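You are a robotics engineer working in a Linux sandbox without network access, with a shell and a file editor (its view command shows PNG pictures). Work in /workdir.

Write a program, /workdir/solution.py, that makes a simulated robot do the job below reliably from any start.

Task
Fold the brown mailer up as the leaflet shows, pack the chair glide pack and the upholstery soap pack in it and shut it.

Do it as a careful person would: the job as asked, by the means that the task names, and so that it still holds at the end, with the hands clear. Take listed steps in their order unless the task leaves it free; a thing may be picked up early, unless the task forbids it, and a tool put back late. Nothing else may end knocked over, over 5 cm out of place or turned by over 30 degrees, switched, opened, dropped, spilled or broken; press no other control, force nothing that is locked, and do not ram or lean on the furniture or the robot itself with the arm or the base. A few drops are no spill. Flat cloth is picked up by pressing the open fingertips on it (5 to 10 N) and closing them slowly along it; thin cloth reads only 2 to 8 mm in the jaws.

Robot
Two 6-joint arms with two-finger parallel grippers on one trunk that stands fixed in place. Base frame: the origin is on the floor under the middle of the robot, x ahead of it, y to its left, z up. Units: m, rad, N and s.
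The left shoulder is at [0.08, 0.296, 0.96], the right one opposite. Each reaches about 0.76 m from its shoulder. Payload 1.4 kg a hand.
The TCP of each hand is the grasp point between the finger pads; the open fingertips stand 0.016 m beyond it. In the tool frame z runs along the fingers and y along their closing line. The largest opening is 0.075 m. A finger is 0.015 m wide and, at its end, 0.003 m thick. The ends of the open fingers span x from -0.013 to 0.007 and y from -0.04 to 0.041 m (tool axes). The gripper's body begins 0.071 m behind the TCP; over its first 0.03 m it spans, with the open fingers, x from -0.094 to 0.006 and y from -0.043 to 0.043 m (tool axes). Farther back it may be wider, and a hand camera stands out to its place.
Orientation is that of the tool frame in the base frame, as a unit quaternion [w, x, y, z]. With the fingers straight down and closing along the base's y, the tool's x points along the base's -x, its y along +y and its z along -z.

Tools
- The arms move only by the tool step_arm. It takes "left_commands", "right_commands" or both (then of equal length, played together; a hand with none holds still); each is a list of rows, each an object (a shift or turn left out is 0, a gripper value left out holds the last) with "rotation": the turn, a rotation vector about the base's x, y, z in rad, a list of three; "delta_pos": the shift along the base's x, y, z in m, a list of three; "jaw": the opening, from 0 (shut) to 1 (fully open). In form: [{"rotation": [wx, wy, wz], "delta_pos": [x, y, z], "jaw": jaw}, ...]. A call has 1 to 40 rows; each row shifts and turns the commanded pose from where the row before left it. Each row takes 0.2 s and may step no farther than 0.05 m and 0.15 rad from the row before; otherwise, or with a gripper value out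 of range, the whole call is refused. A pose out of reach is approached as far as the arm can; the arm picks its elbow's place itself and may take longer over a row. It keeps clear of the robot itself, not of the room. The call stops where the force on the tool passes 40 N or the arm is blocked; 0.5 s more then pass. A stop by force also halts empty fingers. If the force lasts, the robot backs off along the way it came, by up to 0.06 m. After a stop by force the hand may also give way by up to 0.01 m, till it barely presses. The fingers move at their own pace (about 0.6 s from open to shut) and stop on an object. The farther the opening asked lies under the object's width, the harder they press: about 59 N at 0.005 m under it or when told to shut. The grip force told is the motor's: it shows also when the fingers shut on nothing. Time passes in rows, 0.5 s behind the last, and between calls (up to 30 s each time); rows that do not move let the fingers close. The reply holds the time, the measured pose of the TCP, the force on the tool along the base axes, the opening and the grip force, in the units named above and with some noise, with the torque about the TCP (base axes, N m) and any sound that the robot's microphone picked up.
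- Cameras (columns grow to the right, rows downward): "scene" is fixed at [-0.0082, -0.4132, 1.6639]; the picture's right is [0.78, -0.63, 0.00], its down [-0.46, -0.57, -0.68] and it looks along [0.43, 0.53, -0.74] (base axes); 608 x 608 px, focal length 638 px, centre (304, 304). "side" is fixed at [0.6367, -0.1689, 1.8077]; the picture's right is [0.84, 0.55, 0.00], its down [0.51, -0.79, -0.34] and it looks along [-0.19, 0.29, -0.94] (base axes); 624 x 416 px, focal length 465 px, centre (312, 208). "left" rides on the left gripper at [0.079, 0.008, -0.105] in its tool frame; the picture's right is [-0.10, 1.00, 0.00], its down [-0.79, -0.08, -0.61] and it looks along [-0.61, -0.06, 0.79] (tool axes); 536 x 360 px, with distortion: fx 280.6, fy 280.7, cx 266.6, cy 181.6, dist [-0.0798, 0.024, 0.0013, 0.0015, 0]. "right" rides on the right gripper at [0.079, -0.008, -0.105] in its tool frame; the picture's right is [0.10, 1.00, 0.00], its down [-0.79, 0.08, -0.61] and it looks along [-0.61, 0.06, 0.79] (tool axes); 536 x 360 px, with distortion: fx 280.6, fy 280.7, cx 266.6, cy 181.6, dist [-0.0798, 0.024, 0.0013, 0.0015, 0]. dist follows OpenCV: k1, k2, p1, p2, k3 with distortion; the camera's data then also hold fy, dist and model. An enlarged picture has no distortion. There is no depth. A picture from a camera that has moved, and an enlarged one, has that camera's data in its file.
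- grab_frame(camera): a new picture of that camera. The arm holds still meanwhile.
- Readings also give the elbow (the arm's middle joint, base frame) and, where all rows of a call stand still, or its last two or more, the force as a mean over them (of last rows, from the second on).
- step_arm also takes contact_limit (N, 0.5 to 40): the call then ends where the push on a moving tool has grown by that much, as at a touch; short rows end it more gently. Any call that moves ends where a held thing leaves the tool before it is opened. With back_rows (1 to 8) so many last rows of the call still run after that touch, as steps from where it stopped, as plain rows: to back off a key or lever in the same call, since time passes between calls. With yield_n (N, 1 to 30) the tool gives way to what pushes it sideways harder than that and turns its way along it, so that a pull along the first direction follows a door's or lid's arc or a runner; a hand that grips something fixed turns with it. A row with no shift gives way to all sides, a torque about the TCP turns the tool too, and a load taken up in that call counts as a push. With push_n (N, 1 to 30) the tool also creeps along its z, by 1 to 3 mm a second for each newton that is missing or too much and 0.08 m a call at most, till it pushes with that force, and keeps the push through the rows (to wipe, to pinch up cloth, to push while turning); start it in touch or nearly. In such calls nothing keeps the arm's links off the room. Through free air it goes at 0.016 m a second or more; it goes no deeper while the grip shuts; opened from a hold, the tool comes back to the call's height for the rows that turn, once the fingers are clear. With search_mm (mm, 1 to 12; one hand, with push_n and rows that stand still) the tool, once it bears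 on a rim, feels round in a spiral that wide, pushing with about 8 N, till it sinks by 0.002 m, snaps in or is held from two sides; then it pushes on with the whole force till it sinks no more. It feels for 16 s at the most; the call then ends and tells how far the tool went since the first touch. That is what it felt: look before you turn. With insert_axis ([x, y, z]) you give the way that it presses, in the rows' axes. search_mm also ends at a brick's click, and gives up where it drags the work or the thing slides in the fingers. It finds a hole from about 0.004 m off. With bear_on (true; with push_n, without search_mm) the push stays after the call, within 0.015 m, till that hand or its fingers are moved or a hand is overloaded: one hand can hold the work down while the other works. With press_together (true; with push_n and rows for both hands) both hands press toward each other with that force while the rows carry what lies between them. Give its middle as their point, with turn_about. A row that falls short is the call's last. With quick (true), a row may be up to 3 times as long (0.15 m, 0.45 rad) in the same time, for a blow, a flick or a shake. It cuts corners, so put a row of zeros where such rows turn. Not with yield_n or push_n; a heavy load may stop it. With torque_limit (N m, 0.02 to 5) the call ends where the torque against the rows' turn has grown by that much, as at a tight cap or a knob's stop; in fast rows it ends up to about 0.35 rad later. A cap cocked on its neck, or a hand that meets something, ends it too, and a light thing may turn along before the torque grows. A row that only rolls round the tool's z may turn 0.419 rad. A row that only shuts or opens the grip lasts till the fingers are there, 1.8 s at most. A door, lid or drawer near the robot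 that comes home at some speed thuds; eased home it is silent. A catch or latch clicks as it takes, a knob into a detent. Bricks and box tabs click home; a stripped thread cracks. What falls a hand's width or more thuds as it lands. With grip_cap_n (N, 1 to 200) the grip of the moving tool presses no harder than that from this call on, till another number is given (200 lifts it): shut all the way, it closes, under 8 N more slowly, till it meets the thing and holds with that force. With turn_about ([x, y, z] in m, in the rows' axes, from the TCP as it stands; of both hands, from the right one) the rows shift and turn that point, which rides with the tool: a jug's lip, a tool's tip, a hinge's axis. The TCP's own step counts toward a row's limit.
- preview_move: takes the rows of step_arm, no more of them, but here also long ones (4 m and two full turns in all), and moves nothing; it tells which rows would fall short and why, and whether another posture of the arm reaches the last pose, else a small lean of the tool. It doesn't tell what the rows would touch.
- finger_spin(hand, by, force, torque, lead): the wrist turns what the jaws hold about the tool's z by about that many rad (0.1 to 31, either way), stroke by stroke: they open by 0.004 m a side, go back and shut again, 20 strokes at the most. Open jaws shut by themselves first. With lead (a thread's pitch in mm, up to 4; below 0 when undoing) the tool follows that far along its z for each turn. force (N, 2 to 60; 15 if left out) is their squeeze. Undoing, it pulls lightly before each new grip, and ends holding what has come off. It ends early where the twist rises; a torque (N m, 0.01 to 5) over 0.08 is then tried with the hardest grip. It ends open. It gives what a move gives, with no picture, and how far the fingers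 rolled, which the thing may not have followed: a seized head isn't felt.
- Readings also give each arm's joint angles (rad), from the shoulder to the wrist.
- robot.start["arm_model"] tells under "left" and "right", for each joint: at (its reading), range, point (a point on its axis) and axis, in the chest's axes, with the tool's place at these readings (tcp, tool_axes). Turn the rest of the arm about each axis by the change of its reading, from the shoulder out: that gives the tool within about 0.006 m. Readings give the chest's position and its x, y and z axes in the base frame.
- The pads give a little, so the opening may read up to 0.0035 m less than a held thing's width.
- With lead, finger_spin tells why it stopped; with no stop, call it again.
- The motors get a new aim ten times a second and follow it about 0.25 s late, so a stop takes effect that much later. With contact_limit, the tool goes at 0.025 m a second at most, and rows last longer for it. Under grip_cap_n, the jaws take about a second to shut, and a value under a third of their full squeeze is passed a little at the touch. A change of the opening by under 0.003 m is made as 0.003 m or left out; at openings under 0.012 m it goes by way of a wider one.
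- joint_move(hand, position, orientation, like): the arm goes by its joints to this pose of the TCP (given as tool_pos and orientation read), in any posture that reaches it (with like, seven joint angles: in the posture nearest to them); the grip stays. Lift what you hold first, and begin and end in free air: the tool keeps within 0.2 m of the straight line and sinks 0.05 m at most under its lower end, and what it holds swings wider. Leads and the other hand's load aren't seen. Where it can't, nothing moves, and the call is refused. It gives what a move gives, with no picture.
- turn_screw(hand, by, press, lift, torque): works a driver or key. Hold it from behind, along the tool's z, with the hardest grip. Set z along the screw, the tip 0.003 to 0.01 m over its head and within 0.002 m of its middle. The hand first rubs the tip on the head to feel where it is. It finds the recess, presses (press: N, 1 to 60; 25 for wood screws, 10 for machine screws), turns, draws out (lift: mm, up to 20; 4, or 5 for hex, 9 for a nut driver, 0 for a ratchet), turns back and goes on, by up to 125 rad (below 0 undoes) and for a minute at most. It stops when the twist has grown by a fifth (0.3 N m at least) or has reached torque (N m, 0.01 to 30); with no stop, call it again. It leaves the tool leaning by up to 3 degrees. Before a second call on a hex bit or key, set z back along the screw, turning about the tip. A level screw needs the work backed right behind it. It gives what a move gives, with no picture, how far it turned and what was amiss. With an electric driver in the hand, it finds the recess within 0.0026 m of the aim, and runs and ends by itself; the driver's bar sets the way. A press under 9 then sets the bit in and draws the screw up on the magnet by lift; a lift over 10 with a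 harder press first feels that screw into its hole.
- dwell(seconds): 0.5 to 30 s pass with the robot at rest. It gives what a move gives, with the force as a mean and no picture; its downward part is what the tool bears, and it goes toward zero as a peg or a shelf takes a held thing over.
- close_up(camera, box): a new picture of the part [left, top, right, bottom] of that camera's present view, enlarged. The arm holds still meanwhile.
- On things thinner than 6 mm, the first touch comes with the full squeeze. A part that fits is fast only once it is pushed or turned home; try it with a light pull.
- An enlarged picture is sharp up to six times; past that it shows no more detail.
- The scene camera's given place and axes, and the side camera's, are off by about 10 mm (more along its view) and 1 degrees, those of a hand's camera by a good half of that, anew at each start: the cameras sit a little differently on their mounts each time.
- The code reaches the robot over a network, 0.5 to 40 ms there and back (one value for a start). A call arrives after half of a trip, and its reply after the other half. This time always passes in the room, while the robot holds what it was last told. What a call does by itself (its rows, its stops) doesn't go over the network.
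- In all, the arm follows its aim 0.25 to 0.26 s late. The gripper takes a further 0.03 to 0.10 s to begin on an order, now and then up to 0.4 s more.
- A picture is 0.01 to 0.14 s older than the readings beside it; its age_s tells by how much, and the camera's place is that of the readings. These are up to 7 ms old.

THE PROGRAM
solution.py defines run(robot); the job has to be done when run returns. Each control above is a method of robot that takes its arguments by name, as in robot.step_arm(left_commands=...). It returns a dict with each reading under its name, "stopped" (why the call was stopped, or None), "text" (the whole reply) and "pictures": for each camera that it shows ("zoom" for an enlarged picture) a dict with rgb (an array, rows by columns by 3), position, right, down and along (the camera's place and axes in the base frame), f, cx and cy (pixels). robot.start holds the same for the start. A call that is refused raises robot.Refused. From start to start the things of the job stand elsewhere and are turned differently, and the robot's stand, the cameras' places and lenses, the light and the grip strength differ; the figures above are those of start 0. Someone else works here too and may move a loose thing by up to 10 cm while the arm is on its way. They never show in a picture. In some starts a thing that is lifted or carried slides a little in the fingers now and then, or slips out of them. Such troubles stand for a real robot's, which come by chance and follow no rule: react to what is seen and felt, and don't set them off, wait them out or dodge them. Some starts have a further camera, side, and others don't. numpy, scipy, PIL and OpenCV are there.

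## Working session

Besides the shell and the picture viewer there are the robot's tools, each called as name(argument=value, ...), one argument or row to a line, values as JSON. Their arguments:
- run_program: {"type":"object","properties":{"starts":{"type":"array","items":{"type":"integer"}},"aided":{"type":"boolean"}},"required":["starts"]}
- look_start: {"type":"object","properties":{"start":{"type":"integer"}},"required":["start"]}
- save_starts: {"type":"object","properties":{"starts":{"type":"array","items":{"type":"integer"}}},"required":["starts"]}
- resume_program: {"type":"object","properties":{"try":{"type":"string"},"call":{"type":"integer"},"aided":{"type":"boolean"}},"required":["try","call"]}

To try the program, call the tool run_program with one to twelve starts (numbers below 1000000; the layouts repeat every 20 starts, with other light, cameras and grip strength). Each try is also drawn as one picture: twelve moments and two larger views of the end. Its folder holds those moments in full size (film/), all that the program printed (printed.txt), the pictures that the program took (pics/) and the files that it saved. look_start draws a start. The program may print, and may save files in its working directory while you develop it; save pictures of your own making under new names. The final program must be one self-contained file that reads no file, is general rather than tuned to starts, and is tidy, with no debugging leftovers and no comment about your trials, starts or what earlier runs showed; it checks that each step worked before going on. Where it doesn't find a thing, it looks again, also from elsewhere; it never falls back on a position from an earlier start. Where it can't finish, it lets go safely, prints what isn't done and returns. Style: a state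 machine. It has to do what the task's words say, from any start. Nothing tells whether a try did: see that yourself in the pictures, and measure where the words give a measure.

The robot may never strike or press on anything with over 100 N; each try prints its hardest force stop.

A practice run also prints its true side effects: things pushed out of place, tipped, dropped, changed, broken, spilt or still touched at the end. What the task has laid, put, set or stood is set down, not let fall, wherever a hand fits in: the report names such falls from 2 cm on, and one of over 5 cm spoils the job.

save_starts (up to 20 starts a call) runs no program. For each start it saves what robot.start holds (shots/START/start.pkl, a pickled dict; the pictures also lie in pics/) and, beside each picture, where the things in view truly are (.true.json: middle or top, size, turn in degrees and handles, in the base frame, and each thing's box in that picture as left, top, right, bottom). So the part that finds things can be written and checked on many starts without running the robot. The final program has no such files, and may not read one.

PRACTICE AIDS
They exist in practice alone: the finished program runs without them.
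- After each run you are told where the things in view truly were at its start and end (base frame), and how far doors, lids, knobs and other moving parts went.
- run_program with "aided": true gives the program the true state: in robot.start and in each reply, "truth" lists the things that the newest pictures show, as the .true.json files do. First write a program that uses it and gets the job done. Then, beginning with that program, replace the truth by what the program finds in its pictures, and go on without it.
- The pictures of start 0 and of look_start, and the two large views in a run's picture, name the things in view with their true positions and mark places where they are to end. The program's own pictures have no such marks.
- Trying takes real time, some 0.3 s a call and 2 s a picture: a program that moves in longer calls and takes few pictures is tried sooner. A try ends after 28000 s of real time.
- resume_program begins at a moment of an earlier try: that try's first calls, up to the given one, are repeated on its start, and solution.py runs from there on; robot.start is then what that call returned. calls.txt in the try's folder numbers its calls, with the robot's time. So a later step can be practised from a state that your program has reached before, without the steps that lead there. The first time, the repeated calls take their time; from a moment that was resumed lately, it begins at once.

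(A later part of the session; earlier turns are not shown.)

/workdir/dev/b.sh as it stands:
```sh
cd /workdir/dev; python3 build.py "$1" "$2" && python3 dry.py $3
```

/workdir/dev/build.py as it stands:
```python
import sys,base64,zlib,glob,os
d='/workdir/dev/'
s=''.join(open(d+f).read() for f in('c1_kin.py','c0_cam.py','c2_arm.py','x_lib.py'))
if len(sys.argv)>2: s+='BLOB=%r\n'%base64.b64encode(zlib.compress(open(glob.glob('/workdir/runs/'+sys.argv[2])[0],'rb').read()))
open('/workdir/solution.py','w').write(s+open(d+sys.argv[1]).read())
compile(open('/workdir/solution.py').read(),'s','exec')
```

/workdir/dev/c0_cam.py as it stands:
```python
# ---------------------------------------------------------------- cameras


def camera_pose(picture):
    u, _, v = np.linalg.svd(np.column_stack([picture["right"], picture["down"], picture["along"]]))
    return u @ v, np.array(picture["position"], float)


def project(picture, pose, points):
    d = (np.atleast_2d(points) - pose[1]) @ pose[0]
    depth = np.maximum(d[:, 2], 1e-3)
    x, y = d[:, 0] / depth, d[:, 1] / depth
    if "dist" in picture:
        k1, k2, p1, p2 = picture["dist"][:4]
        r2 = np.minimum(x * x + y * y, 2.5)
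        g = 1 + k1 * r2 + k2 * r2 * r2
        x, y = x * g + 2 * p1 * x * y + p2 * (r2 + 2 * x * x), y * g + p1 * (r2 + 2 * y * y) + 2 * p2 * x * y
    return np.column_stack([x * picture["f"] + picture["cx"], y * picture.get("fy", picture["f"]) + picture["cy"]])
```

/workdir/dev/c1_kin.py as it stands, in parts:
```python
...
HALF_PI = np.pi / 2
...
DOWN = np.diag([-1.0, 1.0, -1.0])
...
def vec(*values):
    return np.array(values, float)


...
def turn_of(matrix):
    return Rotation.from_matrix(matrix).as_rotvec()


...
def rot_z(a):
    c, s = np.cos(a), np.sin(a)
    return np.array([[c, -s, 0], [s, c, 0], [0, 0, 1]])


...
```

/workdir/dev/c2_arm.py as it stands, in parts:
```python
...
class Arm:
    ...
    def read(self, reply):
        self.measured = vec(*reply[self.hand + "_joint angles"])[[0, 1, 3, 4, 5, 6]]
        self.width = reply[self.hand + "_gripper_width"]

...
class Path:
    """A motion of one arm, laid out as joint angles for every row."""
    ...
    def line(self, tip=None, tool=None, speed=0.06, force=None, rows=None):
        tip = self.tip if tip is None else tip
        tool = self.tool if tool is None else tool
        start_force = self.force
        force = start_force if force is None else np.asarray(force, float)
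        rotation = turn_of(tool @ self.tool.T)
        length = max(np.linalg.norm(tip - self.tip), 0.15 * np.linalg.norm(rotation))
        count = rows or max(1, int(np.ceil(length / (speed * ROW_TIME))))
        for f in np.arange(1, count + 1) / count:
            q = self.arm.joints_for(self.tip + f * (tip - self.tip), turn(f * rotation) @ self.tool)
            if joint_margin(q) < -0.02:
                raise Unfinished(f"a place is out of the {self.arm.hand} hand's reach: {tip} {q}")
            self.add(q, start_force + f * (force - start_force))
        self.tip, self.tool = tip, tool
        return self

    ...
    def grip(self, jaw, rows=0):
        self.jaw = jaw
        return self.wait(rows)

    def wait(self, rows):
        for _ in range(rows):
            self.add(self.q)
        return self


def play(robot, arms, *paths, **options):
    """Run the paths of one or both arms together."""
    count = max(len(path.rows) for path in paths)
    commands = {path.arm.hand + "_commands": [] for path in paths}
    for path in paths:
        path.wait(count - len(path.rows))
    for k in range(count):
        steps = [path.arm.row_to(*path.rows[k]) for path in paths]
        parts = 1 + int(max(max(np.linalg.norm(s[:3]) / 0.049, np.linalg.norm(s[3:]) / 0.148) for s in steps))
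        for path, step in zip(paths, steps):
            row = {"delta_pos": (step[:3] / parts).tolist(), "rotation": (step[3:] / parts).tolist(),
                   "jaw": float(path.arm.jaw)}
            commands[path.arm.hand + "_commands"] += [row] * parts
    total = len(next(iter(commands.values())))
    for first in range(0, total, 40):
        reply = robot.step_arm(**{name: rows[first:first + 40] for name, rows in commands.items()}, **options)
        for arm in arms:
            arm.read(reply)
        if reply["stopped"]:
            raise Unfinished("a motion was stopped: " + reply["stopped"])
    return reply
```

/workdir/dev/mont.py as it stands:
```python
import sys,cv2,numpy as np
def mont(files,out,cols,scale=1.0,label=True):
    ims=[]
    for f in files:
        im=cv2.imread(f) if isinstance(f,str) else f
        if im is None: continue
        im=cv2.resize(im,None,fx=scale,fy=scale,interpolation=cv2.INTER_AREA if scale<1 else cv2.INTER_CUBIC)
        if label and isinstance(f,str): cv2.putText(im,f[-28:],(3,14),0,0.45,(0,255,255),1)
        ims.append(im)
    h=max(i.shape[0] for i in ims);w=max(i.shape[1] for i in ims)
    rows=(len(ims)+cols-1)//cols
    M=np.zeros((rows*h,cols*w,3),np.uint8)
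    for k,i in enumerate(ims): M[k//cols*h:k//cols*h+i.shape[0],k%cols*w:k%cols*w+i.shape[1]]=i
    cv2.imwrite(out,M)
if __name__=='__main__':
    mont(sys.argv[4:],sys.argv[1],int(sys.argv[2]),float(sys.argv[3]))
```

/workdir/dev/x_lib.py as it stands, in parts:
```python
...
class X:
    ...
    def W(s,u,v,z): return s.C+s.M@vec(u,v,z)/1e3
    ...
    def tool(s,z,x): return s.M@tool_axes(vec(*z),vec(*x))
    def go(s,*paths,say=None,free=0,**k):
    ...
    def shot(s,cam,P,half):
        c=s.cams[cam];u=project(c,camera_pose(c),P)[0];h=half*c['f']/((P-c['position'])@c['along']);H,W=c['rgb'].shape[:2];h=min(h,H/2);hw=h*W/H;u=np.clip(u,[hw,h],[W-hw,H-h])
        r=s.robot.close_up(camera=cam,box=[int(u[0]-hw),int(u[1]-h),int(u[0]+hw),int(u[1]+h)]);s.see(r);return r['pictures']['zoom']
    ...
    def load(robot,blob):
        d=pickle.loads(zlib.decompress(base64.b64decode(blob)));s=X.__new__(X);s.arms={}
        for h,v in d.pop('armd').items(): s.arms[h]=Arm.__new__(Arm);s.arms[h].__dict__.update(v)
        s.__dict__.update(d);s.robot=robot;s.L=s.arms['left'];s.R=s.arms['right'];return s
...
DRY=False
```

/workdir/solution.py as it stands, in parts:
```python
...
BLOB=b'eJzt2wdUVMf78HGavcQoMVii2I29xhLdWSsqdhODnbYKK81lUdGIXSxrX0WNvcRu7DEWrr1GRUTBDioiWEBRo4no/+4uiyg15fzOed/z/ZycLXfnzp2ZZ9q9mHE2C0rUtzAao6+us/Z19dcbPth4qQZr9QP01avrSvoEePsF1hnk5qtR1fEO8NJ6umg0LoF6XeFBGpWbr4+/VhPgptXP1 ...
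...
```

```bash
cd /workdir/dev; cat > e6.py <<'EOF'
def run(robot):
    x=X.load(robot,BLOB);L,R=x.L,x.R
    if not DRY:
      for p in((.2,.2,.76),(.17,.2,.76),(.14,.2,.76),(.11,.2,.76),(.2,.1,.76),(.16,.1,.76),(.13,.1,.76)):
        for nm,T in(('camin',DOWN),('camleft',rot_z(-HALF_PI)@DOWN),('camright',rot_z(HALF_PI)@DOWN)):
            r=robot.preview_move(left_commands=[{'delta_pos':(vec(*p)-L.told[0]).tolist(),'rotation':turn_of(T@L.told[1].T).tolist()}]);print(p,nm,r['text'][:150].replace('\n',' '))
    tl=x.tool((0,0,-1),(0,-1,0))
    x.go(Path(L).grip(1).line(x.W(0,0,3),tl).line(force=[0,0,-4],rows=3).wait(2),say='hold')
    x.go(Path(L).line(x.W(0,-40,3),speed=.03).wait(2),say='drag')
    x.go(Path(L).line(x.W(30,-70,3),speed=.03).wait(2),say='drag')
    x.go(Path(L).line(tool=rot_z(.25)@tl,speed=.02).wait(2),say='turn')
    x.go(Path(L).line(x.W(30,-90,3),tl,speed=.02,force=[0,0,-8]).wait(2),say='back')
    x.go(Path(L).line(x.W(30,-70,3),tl,speed=.02).wait(2),say='out')
    x.go(Path(L).line(x.W(30,-70,60),force=[0,0,0]).wait(2),say='up')
    x.shot('side',x.W(0,-100,0),0.35)
EOF
./b.sh e6.py '019*/cal.state'
```

```text
dry ok 18 s
```

resume_program(
  try="019_start9",
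  call=36,
  aided=true,
)

```text
start 9: the program ran to its end; ended at 111 s after 29 calls; force stops 0; side effects: none; picture: runs/024_start9/film.png
truly, at the start (base frame, m): brown mailer middle [0.471, 0.198, 0.742], turned -90.0 degrees; chair glide pack middle [0.703, -0.254, 0.749], turned -159.0 degrees; brown mailer inside top [0.475, 0.198, 0.743], turned -90.0 degrees; upholstery soap pack middle [0.686, -0.116, 0.749], turned -6.0 degrees; green cloth middle [0.403, 0.527, 0.763], its own corners [[0.314, 0.554, 0.742], [0.399, 0.488, 0.741], [0.333, 0.481, 0.747], [0.495, 0.652, 0.745]], 22% lying open; brown mailer left front ear middle [0.385, 0.313, 0.742], turned to -0.0 degrees (shut 90.0, open 0.0); brown mailer left inner wall middle [0.472, 0.392, 0.741], turned to 0.0 degrees (shut 90.0, open 0.0); white tray middle [0.435, -0.235, 0.752], turned -90.0 degrees; brown mailer left wall top middle [0.471, 0.357, 0.742], turned to 0.0 degrees (shut 90.0, open 0.0); teal lint roller middle [0.55, 0.455, 0.832], turned -90.0 degrees; brown mailer left outer wall middle [0.471, 0.323, 0.742], turned to -0.0 degrees (shut 90.0, open 0.0); sticky roll middle [0.55, 0.555, 0.79], turned -90.0 degrees; brown mailer front wall middle [0.383, 0.198, 0.742], turned to 0.0 degrees (shut 90.0, open 0.0); brown mailer left back ear middle [0.558, 0.312, 0.742], turned to 0.0 degrees (shut 90.0, open 0.0); clear cover middle [0.635, 0.525, 0.8], turned -90.0 degrees
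truly, at the end (base frame, m): brown mailer middle [0.439, 0.183, 0.742], turned -90.0 degrees; chair glide pack middle [0.703, -0.254, 0.749], turned -159.0 degrees; brown mailer inside top [0.443, 0.183, 0.743], turned -90.0 degrees; upholstery soap pack middle [0.686, -0.116, 0.749], turned -6.0 degrees; brown mailer front wall middle [0.351, 0.183, 0.742], turned to 0.1 degrees (shut 90.0, open 0.0); brown mailer right front ear middle [0.353, 0.068, 0.742], turned to 0.0 degrees (shut 90.0, open 0.0); brown mailer right outer wall middle [0.44, 0.058, 0.742], turned to 0.0 degrees (shut 90.0, open 0.0); brown mailer back wall middle [0.527, 0.184, 0.742], turned to -0.0 degrees (shut 90.0, open 0.0); brown mailer left front ear middle [0.351, 0.298, 0.742], turned to 0.0 degrees (shut 90.0, open 0.0); brown mailer left outer wall middle [0.438, 0.308, 0.742], turned to 0.0 degrees (shut 90.0, open 0.0); brown mailer right wall top middle [0.44, 0.024, 0.742], turned to 0.0 degrees (shut 90.0, open 0.0); brown mailer right back ear middle [0.526, 0.069, 0.742], turned to 0.0 degrees (shut 90.0, open 0.0); brown mailer left wall top middle [0.438, 0.343, 0.742], turned to 0.0 degrees (shut 90.0, open 0.0); brown mailer right inner wall middle [0.44, -0.011, 0.742], turned to 0.0 degrees (shut 90.0, open 0.0); brown mailer left back ear middle [0.525, 0.299, 0.742], turned to 0.0 degrees (shut 90.0, open 0.0); brown mailer lid middle [0.613, 0.185, 0.741], turned to 0.0 degrees (shut 90.0, open 0.0)
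truly, parts that move: brown mailer left front ear turns from 90 (shut) to 0 (open) degrees: -0 at the start, -0 to -0 on the way, 0 at the end; brown mailer left inner wall turns from 90 (shut) to 0 (open) degrees: 0 at the start, 0 to 0 on the way, 0 at the end; brown mailer left wall top turns from 90 (shut) to 0 (open) degrees: 0 at the start, 0 to 0 on the way, 0 at the end; brown mailer left outer wall turns from 90 (shut) to 0 (open) degrees: -0 at the start, -0 to -0 on the way, 0 at the end; brown mailer front wall turns from 90 (shut) to 0 (open) degrees: 0 at the start, 0 to 0.1 on the way, 0.1 at the end; brown mailer left back ear turns from 90 (shut) to 0 (open) degrees: 0 at the start, 0 to 0 on the way, 0 at the end; brown mailer back wall turns from 90 (shut) to 0 (open) degrees: 0 at the start, 0 to 0 on the way, -0 at the end; brown mailer right outer wall turns from 90 (shut) to 0 (open) degrees: 0 at the start, 0 to 0 on the way, 0 at the end
no clear posture reaches the last pose 
(0.11, 0.2, 0.76) camin left hand would fall short: row 1 (row 1: the arm would meet the robot's body; short by 0.077 m and 0.017 rad; no clear posture reaches the last pose 
(0.11, 0.2, 0.76) camleft left hand would fall short: row 1 (row 1: the arm would meet the robot's body; short by 0.092 m and 0.401 rad; no clear posture reaches the last pose 
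(0.11, 0.2, 0.76) camright left hand would fall short: row 1 (row 1: the arm would meet the robot's body; short by 0.098 m and 0.401 rad; no clear posture reaches the last pose 
(0.2, 0.1, 0.76) camin every row is in reach
(0.2, 0.1, 0.76) camleft left hand would fall short: row 1 (row 1: the arm would meet the robot's body; short by 0.005 m and 0.035 rad; no clear posture reaches the last pose 
(0.2, 0.1, 0.76) camright left hand would fall short: row 1 (row 1: joint 6 at its end (1 is at the shoulder); short by 0.036 m and 0.192 rad; no clear posture reaches the last
(0.16, 0.1, 0.76) camin left hand would fall short: row 1 (row 1: the arm would meet the robot's body; short by 0.011 m and 0.0 rad; no clear posture reaches the last pose fr
(0.16, 0.1, 0.76) camleft left hand would fall short: row 1 (row 1: the arm would meet the robot's body; short by 0.043 m and 0.209 rad; no clear posture reaches the last pose 
(0.16, 0.1, 0.76) camright left hand would fall short: row 1 (row 1: joint 6 at its end (1 is at the shoulder); short by 0.052 m and 0.244 rad; no clear posture reaches the last
(0.13, 0.1, 0.76) camin left hand would fall short: row 1 (row 1: the arm would meet the robot's body; short by 0.045 m and 0.0 rad; no clear posture reaches the last pose fr
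(0.13, 0.1, 0.76) camleft left hand would fall short: row 1 (row 1: the arm would meet the robot's body; short by 0.075 m and 0.332 rad; no clear posture reaches the last pose 
(0.13, 0.1, 0.76) camright left hand would fall short: row 1 (row 1: the arm would meet the robot's body; short by 0.081 m and 0.349 rad; no clear posture reaches the last pose 
hold l [-2.2 -4.4  2.1] d[-2.2 -4.4 -0.9] 
drag l [ -1.9 -27.2   2.7] d[-1.9 12.8 -0.3] box[ -0. -12.   1.] y0 t0 
drag l [ 25.6 -61.    2.8] d[-4.4  9.  -0.2] box[ 13. -31.   1.] y1 t0 
turn l [ 27.  -70.2   2.2] d[-3.  -0.2 -0.8] box[ 14. -31.   1.] y1 t0 
back l [ 28.6 -80.2   1.8] d[-1.4  9.8 -1.2] box[ 15. -32.   1.] y0 t0 
out l [ 28.2 -79.    1.5] d[-1.8 -9.  -1.5] box[ 15. -32.   1.] y0 t0 
up l [ 31.3 -70.6  59.4] d[ 1.3 -0.6 -0.6] box[ 15. -32.   2.] y0 t0
```

```bash
cd /workdir; head -12 runs/024_start9/printed.txt | sed 's/left hand would fall short: row 1//' | cut -c1-130
```

```text
(0.2, 0.2, 0.76) camin every row is in reach
(0.2, 0.2, 0.76) camleft  (row 1: the arm would meet the robot's body; short by 0.005 m and 0.035 rad; no clear posture reaches th
(0.2, 0.2, 0.76) camright  (row 1: the arm would meet the robot's body; short by 0.007 m and 0.035 rad; no clear posture reaches t
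(0.17, 0.2, 0.76) camin  (row 1: the arm would meet the robot's body; short by 0.021 m and 0.0 rad; no clear posture reaches the l
(0.17, 0.2, 0.76) camleft  (row 1: the arm would meet the robot's body; short by 0.031 m and 0.157 rad; no clear posture reaches t
(0.17, 0.2, 0.76) camright  (row 1: the arm would meet the robot's body; short by 0.038 m and 0.192 rad; no clear posture reaches 
(0.14, 0.2, 0.76) camin  (row 1: the arm would meet the robot's body; short by 0.049 m and 0.017 rad; no clear posture reaches the
(0.14, 0.2, 0.76) camleft  (row 1: the arm would meet the robot's body; short by 0.062 m and 0.297 rad; no clear posture reaches t
(0.14, 0.2, 0.76) camright  (row 1: the arm would meet the robot's body; short by 0.069 m and 0.314 rad; no clear posture reaches 
(0.11, 0.2, 0.76) camin  (row 1: the arm would meet the robot's body; short by 0.077 m and 0.017 rad; no clear posture reaches the
(0.11, 0.2, 0.76) camleft  (row 1: the arm would meet the robot's body; short by 0.092 m and 0.401 rad; no clear posture reaches t
(0.11, 0.2, 0.76) camright  (row 1: the arm would meet the robot's body; short by 0.098 m and 0.401 rad; no clear posture reaches 
```

View /workdir/shots/5/pics/000_side.png

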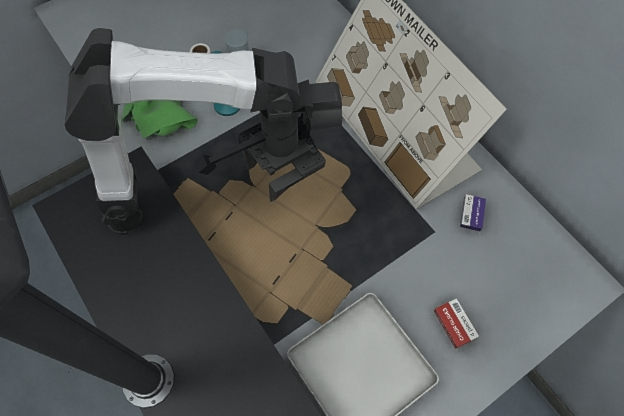

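View /workdir/shots/4/pics/000_side.png

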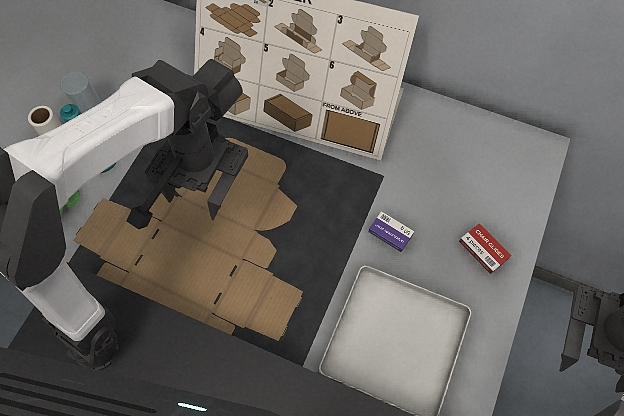

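```bash
cd /workdir/dev; cat > t.py <<'EOF'
import pickle
exec(open('c1_kin.py').read());exec(open('c0_cam.py').read())
np.set_printoptions(precision=3,suppress=True)
def back(n,px,z):
    c=pickle.load(open(f'/workdir/shots/{n}/start.pkl','rb'))['pictures']['side'];R,t=camera_pose(c);d=R@[(px[0]-c['cx'])/c['f'],(px[1]-c['cy'])/c['f'],1];return t+d*(z-t[2])/d[2],t
for z in(.74,.8,.85,.89):
    print(z,[back(5,p,z)[0][:2] for p in((146,150),(282,357),(34,207))],[back(4,p,z)[0][:2] for p in((68,255),(330,378))])
print(back(5,(0,0),0)[1],back(4,(0,0),0)[1])
print('mat5',[back(5,p,.74)[0][:2] for p in((435,232),(276,345),(160,170))],'leaf',[back(5,p,.74)[0][:2] for p in((418,207),(320,80))])
print('mat4',[back(4,p,.74)[0][:2] for p in((384,176),(303,362))],'leaf',[back(4,p,.74)[0][:2] for p in((380,160),)])
EOF
python3 t.py
```

```text
0.74 [array([0.174, 0.521]), array([ 0.169, -0.066]), array([-0.103,  0.532])] [array([0.211, 0.51 ]), array([ 0.198, -0.047])]
0.8 [array([0.17 , 0.477]), array([ 0.165, -0.077]), array([-0.091,  0.487])] [array([0.201, 0.476]), array([ 0.188, -0.049])]
0.85 [array([0.166, 0.441]), array([ 0.162, -0.086]), array([-0.081,  0.45 ])] [array([0.192, 0.447]), array([ 0.18 , -0.051])]
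0.89 [array([0.164, 0.411]), array([ 0.16 , -0.093]), array([-0.074,  0.42 ])] [array([0.185, 0.424]), array([ 0.174, -0.052])]
[ 0.103 -0.261  1.807] [ 0.029 -0.085  1.78 ]
mat5 [array([ 0.594, -0.037]), array([ 0.172, -0.039]), array([0.175, 0.453])] leaf [array([0.603, 0.032]), array([0.634, 0.453])]
mat4 [array([0.619, 0.006]), array([0.205, 0.008])] leaf [array([0.652, 0.027])]
```

```bash
cd /workdir; ls; ls dev runs; wc -l dev/*.py; cat dev/b.sh dev/build.py dev/m.sh
```

```text
dev
pics
runs
shots
solution.py
start0
v
dev:
an.py
b.sh
base.py
build.py
c0_cam.py
c1_kin.py
c2_arm.py
dry.py
e1.py
e2.py
e3.py
e4.py
e5.py
e6.py
k0.py
lay.py
m.sh
mont.py
plot.py
res9.pkl
stats.py
t.py
t2.py
t3.py
vis0.py
x_lib.py

runs:
002_start15
003_start9
004_start9
005_start9
006_start9
007_start9
008_start9
009_start9
010_start9
011_start9
012_start9
013_start9
014_start9
015_start9
016_start9
017_start9
018_start10
018_start9
019_start9
020_start9
021_start9
022_start9
023_start9
024_start9
   18 dev/an.py
   52 dev/base.py
    6 dev/build.py
   20 dev/c0_cam.py
  121 dev/c1_kin.py
  191 dev/c2_arm.py
   24 dev/dry.py
   11 dev/e1.py
   18 dev/e2.py
   19 dev/e3.py
   28 dev/e4.py
   21 dev/e5.py
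   15 dev/e6.py
   20 dev/k0.py
   26 dev/lay.py
   16 dev/mont.py
   11 dev/plot.py
   17 dev/stats.py
   10 dev/t.py
   29 dev/t2.py
   14 dev/t3.py
   58 dev/vis0.py
  138 dev/x_lib.py
  883 total
cd /workdir/dev; python3 build.py "$1" "$2" && python3 dry.py $3
import sys,base64,zlib,glob,os
d='/workdir/dev/'
s=''.join(open(d+f).read() for f in('c1_kin.py','c0_cam.py','c2_arm.py','x_lib.py'))
if len(sys.argv)>2: s+='BLOB=%r\n'%base64.b64encode(zlib.compress(open(glob.glob('/workdir/runs/'+sys.argv[2])[0],'rb').read()))
open('/workdir/solution.py','w').write(s+open(d+sys.argv[1]).read())
compile(open('/workdir/solution.py').read(),'s','exec')
#!/bin/bash
# m.sh run cols scale [from] : montage of the run's zoom pictures
d=$(ls -d /workdir/runs/$1*|head -1); cd $d/pics
f=$(for i in *.png; do n=$((10#${i%%_*})); if [ $n -ge ${4:-1} ] && [ $n -le ${5:-99999} ]; then echo $i; fi; done)
python3 /workdir/dev/mont.py /workdir/v/a.png $2 $3 $f; echo $f
```

```bash
cd /workdir/dev; cat c1_kin.py c0_cam.py c2_arm.py
```

```text
import cv2
import numpy as np
from scipy.ndimage import map_coordinates
from scipy.spatial.transform import Rotation

# ---------------------------------------------------------------- geometry

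HALF_PI = np.pi / 2
EX, EY, EZ = np.eye(3)
DOWN = np.diag([-1.0, 1.0, -1.0])
rad = np.radians


def vec(*values):
    return np.array(values, float)


def unit(v):
    return np.asarray(v, float) / np.linalg.norm(v)


def turn(rotvec):
    return cv2.Rodrigues(np.asarray(rotvec, float))[0]


def turn_of(matrix):
    return Rotation.from_matrix(matrix).as_rotvec()


def rot_x(a):
    c, s = np.cos(a), np.sin(a)
    return np.array([[1, 0, 0], [0, c, -s], [0, s, c]])


def rot_y(a):
    c, s = np.cos(a), np.sin(a)
    return np.array([[c, 0, s], [0, 1, 0], [-s, 0, c]])


def rot_z(a):
    c, s = np.cos(a), np.sin(a)
    return np.array([[c, -s, 0], [s, c, 0], [0, 0, 1]])


def from_quaternion(q):
    return Rotation.from_quat([q[1], q[2], q[3], q[0]]).as_matrix()


def wrap(angle):
    return (angle + np.pi) % (2 * np.pi) - np.pi


# -------------------------------------------------------------- kinematics

SIDE = {"left": 1, "right": -1}
Q_LOW = vec(-2.583, -1.536, 0.035, -1.536, 0.035, -2.059)
Q_HIGH = vec(3.019, 2.059, 3.054, 1.536, 3.107, 2.059)
Q_MIDDLE = vec(0, 0.8, HALF_PI, 0.6, HALF_PI, 0)
WRIST_TO_TCP = vec(0.044, 0, 0.1663)
UPPER_ARM, FOREARM, WRIST_DROP = 0.264, vec(0.245, 0, 0.06), 0.074


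def arm_root(hand):
    return vec(0.06, 0.3 * SIDE[hand], 0.96)


def chain(hand, q):
    """A point on each joint's axis, the axes, and the pose of the tool."""
    s = SIDE[hand]
    r1 = rot_z(-s * q[0])
    p1 = arm_root(hand)
    p2 = p1 + 0.02 * r1[:, 0]
    p3 = p2 + UPPER_ARM * (r1 @ rot_y(q[1]))[:, 2]
    p4 = p3 + r1 @ rot_y(q[1] + q[2] - HALF_PI) @ FOREARM
    r4 = r1 @ rot_y(q[1] + q[2] + q[3] - np.pi)
    wrist = p4 - WRIST_DROP * r4[:, 2]
    r5 = r4 @ rot_x(s * (q[4] - HALF_PI))
    tool = r5 @ rot_z(s * q[5]) @ DOWN
    points = np.array([p1, p2, p3, p4, wrist, wrist])
    axes = np.array([-s * EZ, r1[:, 1], r1[:, 1], r1[:, 1], s * r4[:, 0], s * r5[:, 2]])
    return points, axes, wrist + tool @ WRIST_TO_TCP, tool


def inverse(hand, p, tool):
    """The joint angles for a pose of the tool, or None if it is too far."""
    s = SIDE[hand]
    w = p - tool @ WRIST_TO_TCP - arm_root(hand)
    azimuth = np.arctan2(w[1], w[0])
    m = rot_z(-azimuth) @ tool @ DOWN
    pitch = np.arctan2(m[0, 2], m[2, 2])
    r = np.hypot(w[0], w[1]) - 0.02 + WRIST_DROP * np.sin(pitch)
    z = w[2] + WRIST_DROP * np.cos(pitch)
    lower = np.linalg.norm(FOREARM)
    bend = (r * r + z * z - UPPER_ARM ** 2 - lower ** 2) / (2 * UPPER_ARM * lower)
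    if abs(bend) > 1:
        return None
    bend = np.arccos(bend)
    q2 = np.arctan2(r, z) - np.arctan2(lower * np.sin(bend), UPPER_ARM + lower * np.cos(bend))
    q3 = bend + np.arctan2(FOREARM[2], FOREARM[0])
    q5 = HALF_PI + s * np.arcsin(np.clip(-m[1, 2], -1, 1))
    return vec(-s * azimuth, q2, q3, pitch - q2 - q3 + np.pi, q5, s * np.arctan2(m[1, 0], m[1, 1]))


def joint_margin(q):
    """How far the joints are from their ends and from a stretched elbow."""
    if q is None:
        return -1.0
    return min((q - Q_LOW).min(), (Q_HIGH - q).min(), (q[2] - 0.4) / 2)


def gravity_torques(hand, q):
    points, axes, _, tool = chain(hand, q)
    centres = np.vstack([(points[1:4] + points[2:5]) / 2, points[4], points[4] + 0.07 * tool[:, 2]])
    weights = 9.81 * vec(1.47, 0.98, 0.47, 0.4, 0.7)
    torques = np.zeros(6)
    for j in range(1, 6):
        lever = weights[j - 1:] @ (centres[j - 1:] - points[j])
        torques[j] = lever[0] * axes[j, 1] - lever[1] * axes[j, 0]
    return torques


# ---------------------------------------------------------------- cameras


def camera_pose(picture):
    u, _, v = np.linalg.svd(np.column_stack([picture["right"], picture["down"], picture["along"]]))
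    return u @ v, np.array(picture["position"], float)


def project(picture, pose, points):
    d = (np.atleast_2d(points) - pose[1]) @ pose[0]
    depth = np.maximum(d[:, 2], 1e-3)
    x, y = d[:, 0] / depth, d[:, 1] / depth
    if "dist" in picture:
        k1, k2, p1, p2 = picture["dist"][:4]
        r2 = np.minimum(x * x + y * y, 2.5)
        g = 1 + k1 * r2 + k2 * r2 * r2
        x, y = x * g + 2 * p1 * x * y + p2 * (r2 + 2 * x * x), y * g + p1 * (r2 + 2 * y * y) + 2 * p2 * x * y
    return np.column_stack([x * picture["f"] + picture["cx"], y * picture.get("fy", picture["f"]) + picture["cy"]])


# ------------------------------------------------------------------- arms

ROW_TIME = 0.2
STIFFNESS = vec(80, 80, 80, 10, 10, 10)
TIP = vec(-0.002, 0, 0.016)

# What sets the true hand apart from its reading, and how large each part may be.
ERROR_SPREAD = np.concatenate([
    [0.012] * 3, [0.015] * 3,                    # shift and turn of the arm's foot
    [0.012, 0.015, 0.015, 0.04, 0.04, 0.015],    # joint offsets
    [0, 0.001, 0.002, 0.01, 0.01, 0],            # sag per N m
    [0.001] * 6,                                 # backlash
    [0.006] * 6,                                 # scale of the joint readings
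    [0.005] * 3, [0.01] * 3]) + 1e-6             # shift and turn of the hand camera
ERROR_MEAN = np.zeros(36)
ERROR_MEAN[18:24] = -0.0015

# How far each joint stays behind its aim: friction, friction per N m, droop per N m, and offset.
LAG_MEAN = np.array([[5.8, 1.5, 0, 0.5], [7, 1.55, 0.5, -7], [9, 1.1, -1, 1],
                     [10, 7, -4, 2.5], [10.7, 15, -7.5, 1.8], [10.6, 10, 0, 0]]) / 1000
LAG_SPREAD = np.array([[1, 0, 0, 1], [1.5, 0.2, 0.4, 3], [1.5, 0.2, 0.5, 3],
                       [1.5, 3, 2, 2], [1.5, 3, 2, 1], [1, 0, 0, 2]]) / 1000
LAG_SCATTER = vec(2.5, 3.6, 5, 4.5, 2.5, 3.2) / 1000


class Unfinished(Exception):
    """A step that cannot be done or did not work."""


class Arm:
    """One arm: its calibration, its friction and the pose that it was last told."""

    def __init__(self, hand, reply):
        self.hand = hand
        self.errors = ERROR_MEAN.copy()
        self.lag = LAG_MEAN.copy()
        self.lag_doubt = np.array([np.diag(row ** 2) for row in LAG_SPREAD])
        self.read(reply)
        self.q = self.measured.copy()
        self.way = np.zeros(6)
        self.trim = np.zeros(6)
        self.force = np.zeros(3)
        self.jaw = min(1.0, self.width / 0.075)
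        self.told = vec(*reply[hand + "_tool_pos"]), from_quaternion(reply[hand + "_orientation"])
        picture = reply["pictures"][hand]
        axes, place = camera_pose(picture)
        self.mount = self.told[1].T @ axes, self.told[1].T @ (place - self.told[0])

    def read(self, reply):
        self.measured = vec(*reply[self.hand + "_joint angles"])[[0, 1, 3, 4, 5, 6]]
        self.width = reply[self.hand + "_gripper_width"]

    def pose_at(self, q, way=0.0, errors=None, gravity=None):
        """The true pose of the tool at these joint readings."""
        e = self.errors if errors is None else errors
        gravity = gravity_torques(self.hand, q) if gravity is None else gravity
        true_q = q + e[6:12] + e[12:18] * gravity + e[18:24] * way + e[24:30] * (q - Q_MIDDLE)
        p, tool = chain(self.hand, true_q)[2:]
        root, lean = arm_root(self.hand), turn(e[3:6])
        return root + e[:3] + lean @ (p - root), lean @ tool

    def camera_at(self, q, way=0.0, errors=None, gravity=None):
        e = self.errors if errors is None else errors
        p, tool = self.pose_at(q, way, e, gravity)
        return tool @ turn(e[33:36]) @ self.mount[0], p + tool @ (self.mount[1] + e[30:33])

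    def tip(self, planned=False):
        """Where the middle between the fingertips is, and the tool's axes."""
        p, tool = self.pose_at(self.q) if planned else self.pose_at(self.measured, self.way)
        return p + tool @ TIP, tool

    def joints_for(self, tip, tool):
        """The joint readings that put the fingertips there, or None."""
        p = tip - tool @ TIP
        aim_p, aim_tool = p, tool
        q = inverse(self.hand, p, tool)
        if q is None:
            aim_p = p + 0.03 * unit(arm_root(self.hand) - p)
        for _ in range(4):
            q = inverse(self.hand, aim_p, aim_tool)
            if q is None:
                return None
            got_p, got_tool = self.pose_at(q)
            aim_p, aim_tool = aim_p + p - got_p, tool @ got_tool.T @ aim_tool
        return q

    def lag_terms(self, torque=0.0):
        gravity = gravity_torques(self.hand, self.q)
        return np.column_stack([self.way, self.way * np.abs(torque - gravity), gravity, np.ones(6)])

    def learn_lag(self, before):
        """Learn from a motion through free air that began at these joint angles."""
        for j, terms in enumerate(self.lag_terms()):
            if abs(self.way[j]) == 1 and abs(self.q[j] - before[j]) > 0.015:
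                miss = self.aim[j] - self.measured[j] - terms @ self.lag[j]
                spread = self.lag_doubt[j] @ terms
                variance = terms @ spread + LAG_SCATTER[j] ** 2
                if miss * miss < 12 * variance:
                    self.lag[j] += spread * miss / variance
                    self.lag_doubt[j] -= np.outer(spread, spread) / variance

    def row_to(self, q, jaw, force):
        """The rows that take the joints on to q and push with that force."""
        self.way = np.clip(self.way + (q - self.q) / 0.0015, -1, 1)
        self.q, self.jaw, self.force = q, jaw, force
        points, axes, p, tool = chain(self.hand, q)
        torque = np.cross(axes, p + tool @ TIP - points) @ force
        aim = q + (self.lag_terms(torque) * self.lag).sum(1) + self.trim + torque / STIFFNESS
        aim = np.clip(aim, Q_LOW + 0.012, Q_HIGH - 0.012)
        self.aim = aim
        p, tool = chain(self.hand, aim)[2:]
        step = np.r_[p - self.told[0], turn_of(tool @ self.told[1].T)]
        self.told = p, tool
        return step


class Path:
    """A motion of one arm, laid out as joint angles for every row."""

    def __init__(self, arm):
        self.arm = arm
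        self.rows = []
        self.q, self.jaw, self.force = arm.q, arm.jaw, arm.force
        self.tip, self.tool = arm.tip(planned=True)

    def add(self, q, force=None):
        self.q = q
        self.force = self.force if force is None else force
        self.rows.append((q, self.jaw, self.force))

    def line(self, tip=None, tool=None, speed=0.06, force=None, rows=None):
        tip = self.tip if tip is None else tip
        tool = self.tool if tool is None else tool
        start_force = self.force
        force = start_force if force is None else np.asarray(force, float)
        rotation = turn_of(tool @ self.tool.T)
        length = max(np.linalg.norm(tip - self.tip), 0.15 * np.linalg.norm(rotation))
        count = rows or max(1, int(np.ceil(length / (speed * ROW_TIME))))
        for f in np.arange(1, count + 1) / count:
            q = self.arm.joints_for(self.tip + f * (tip - self.tip), turn(f * rotation) @ self.tool)
            if joint_margin(q) < -0.02:
                raise Unfinished(f"a place is out of the {self.arm.hand} hand's reach: {tip} {q}")
            self.add(q, start_force + f * (force - start_force))
        self.tip, self.tool = tip, tool
        return self

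    def swing(self, tip, tool, speed=0.6):
        """Go to a pose by the joints."""
        q = self.arm.joints_for(tip, tool)
        if joint_margin(q) < -0.02:
            raise Unfinished(f"a place is out of the {self.arm.hand} hand's reach: {tip} {q}")
        start = self.q
        count = int(np.abs((q - start) * [1.5, 1.5, 1.3, 1, 1, 0.7]).max() / (speed * ROW_TIME)) + 2
        for f in np.arange(1, count + 1) / count:
            self.add(start + (q - start) * (0.6 * f + 0.4 * f * f * (3 - 2 * f)))
        self.tip, self.tool = tip, tool
        return self

    def grip(self, jaw, rows=0):
        self.jaw = jaw
        return self.wait(rows)

    def wait(self, rows):
        for _ in range(rows):
            self.add(self.q)
        return self


def play(robot, arms, *paths, **options):
    """Run the paths of one or both arms together."""
    count = max(len(path.rows) for path in paths)
    commands = {path.arm.hand + "_commands": [] for path in paths}
    for path in paths:
        path.wait(count - len(path.rows))
    for k in range(count):
        steps = [path.arm.row_to(*path.rows[k]) for path in paths]
        parts = 1 + int(max(max(np.linalg.norm(s[:3]) / 0.049, np.linalg.norm(s[3:]) / 0.148) for s in steps))
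        for path, step in zip(paths, steps):
            row = {"delta_pos": (step[:3] / parts).tolist(), "rotation": (step[3:] / parts).tolist(),
                   "jaw": float(path.arm.jaw)}
            commands[path.arm.hand + "_commands"] += [row] * parts
    total = len(next(iter(commands.values())))
    for first in range(0, total, 40):
        reply = robot.step_arm(**{name: rows[first:first + 40] for name, rows in commands.items()}, **options)
        for arm in arms:
            arm.read(reply)
        if reply["stopped"]:
            raise Unfinished("a motion was stopped: " + reply["stopped"])
    return reply
```

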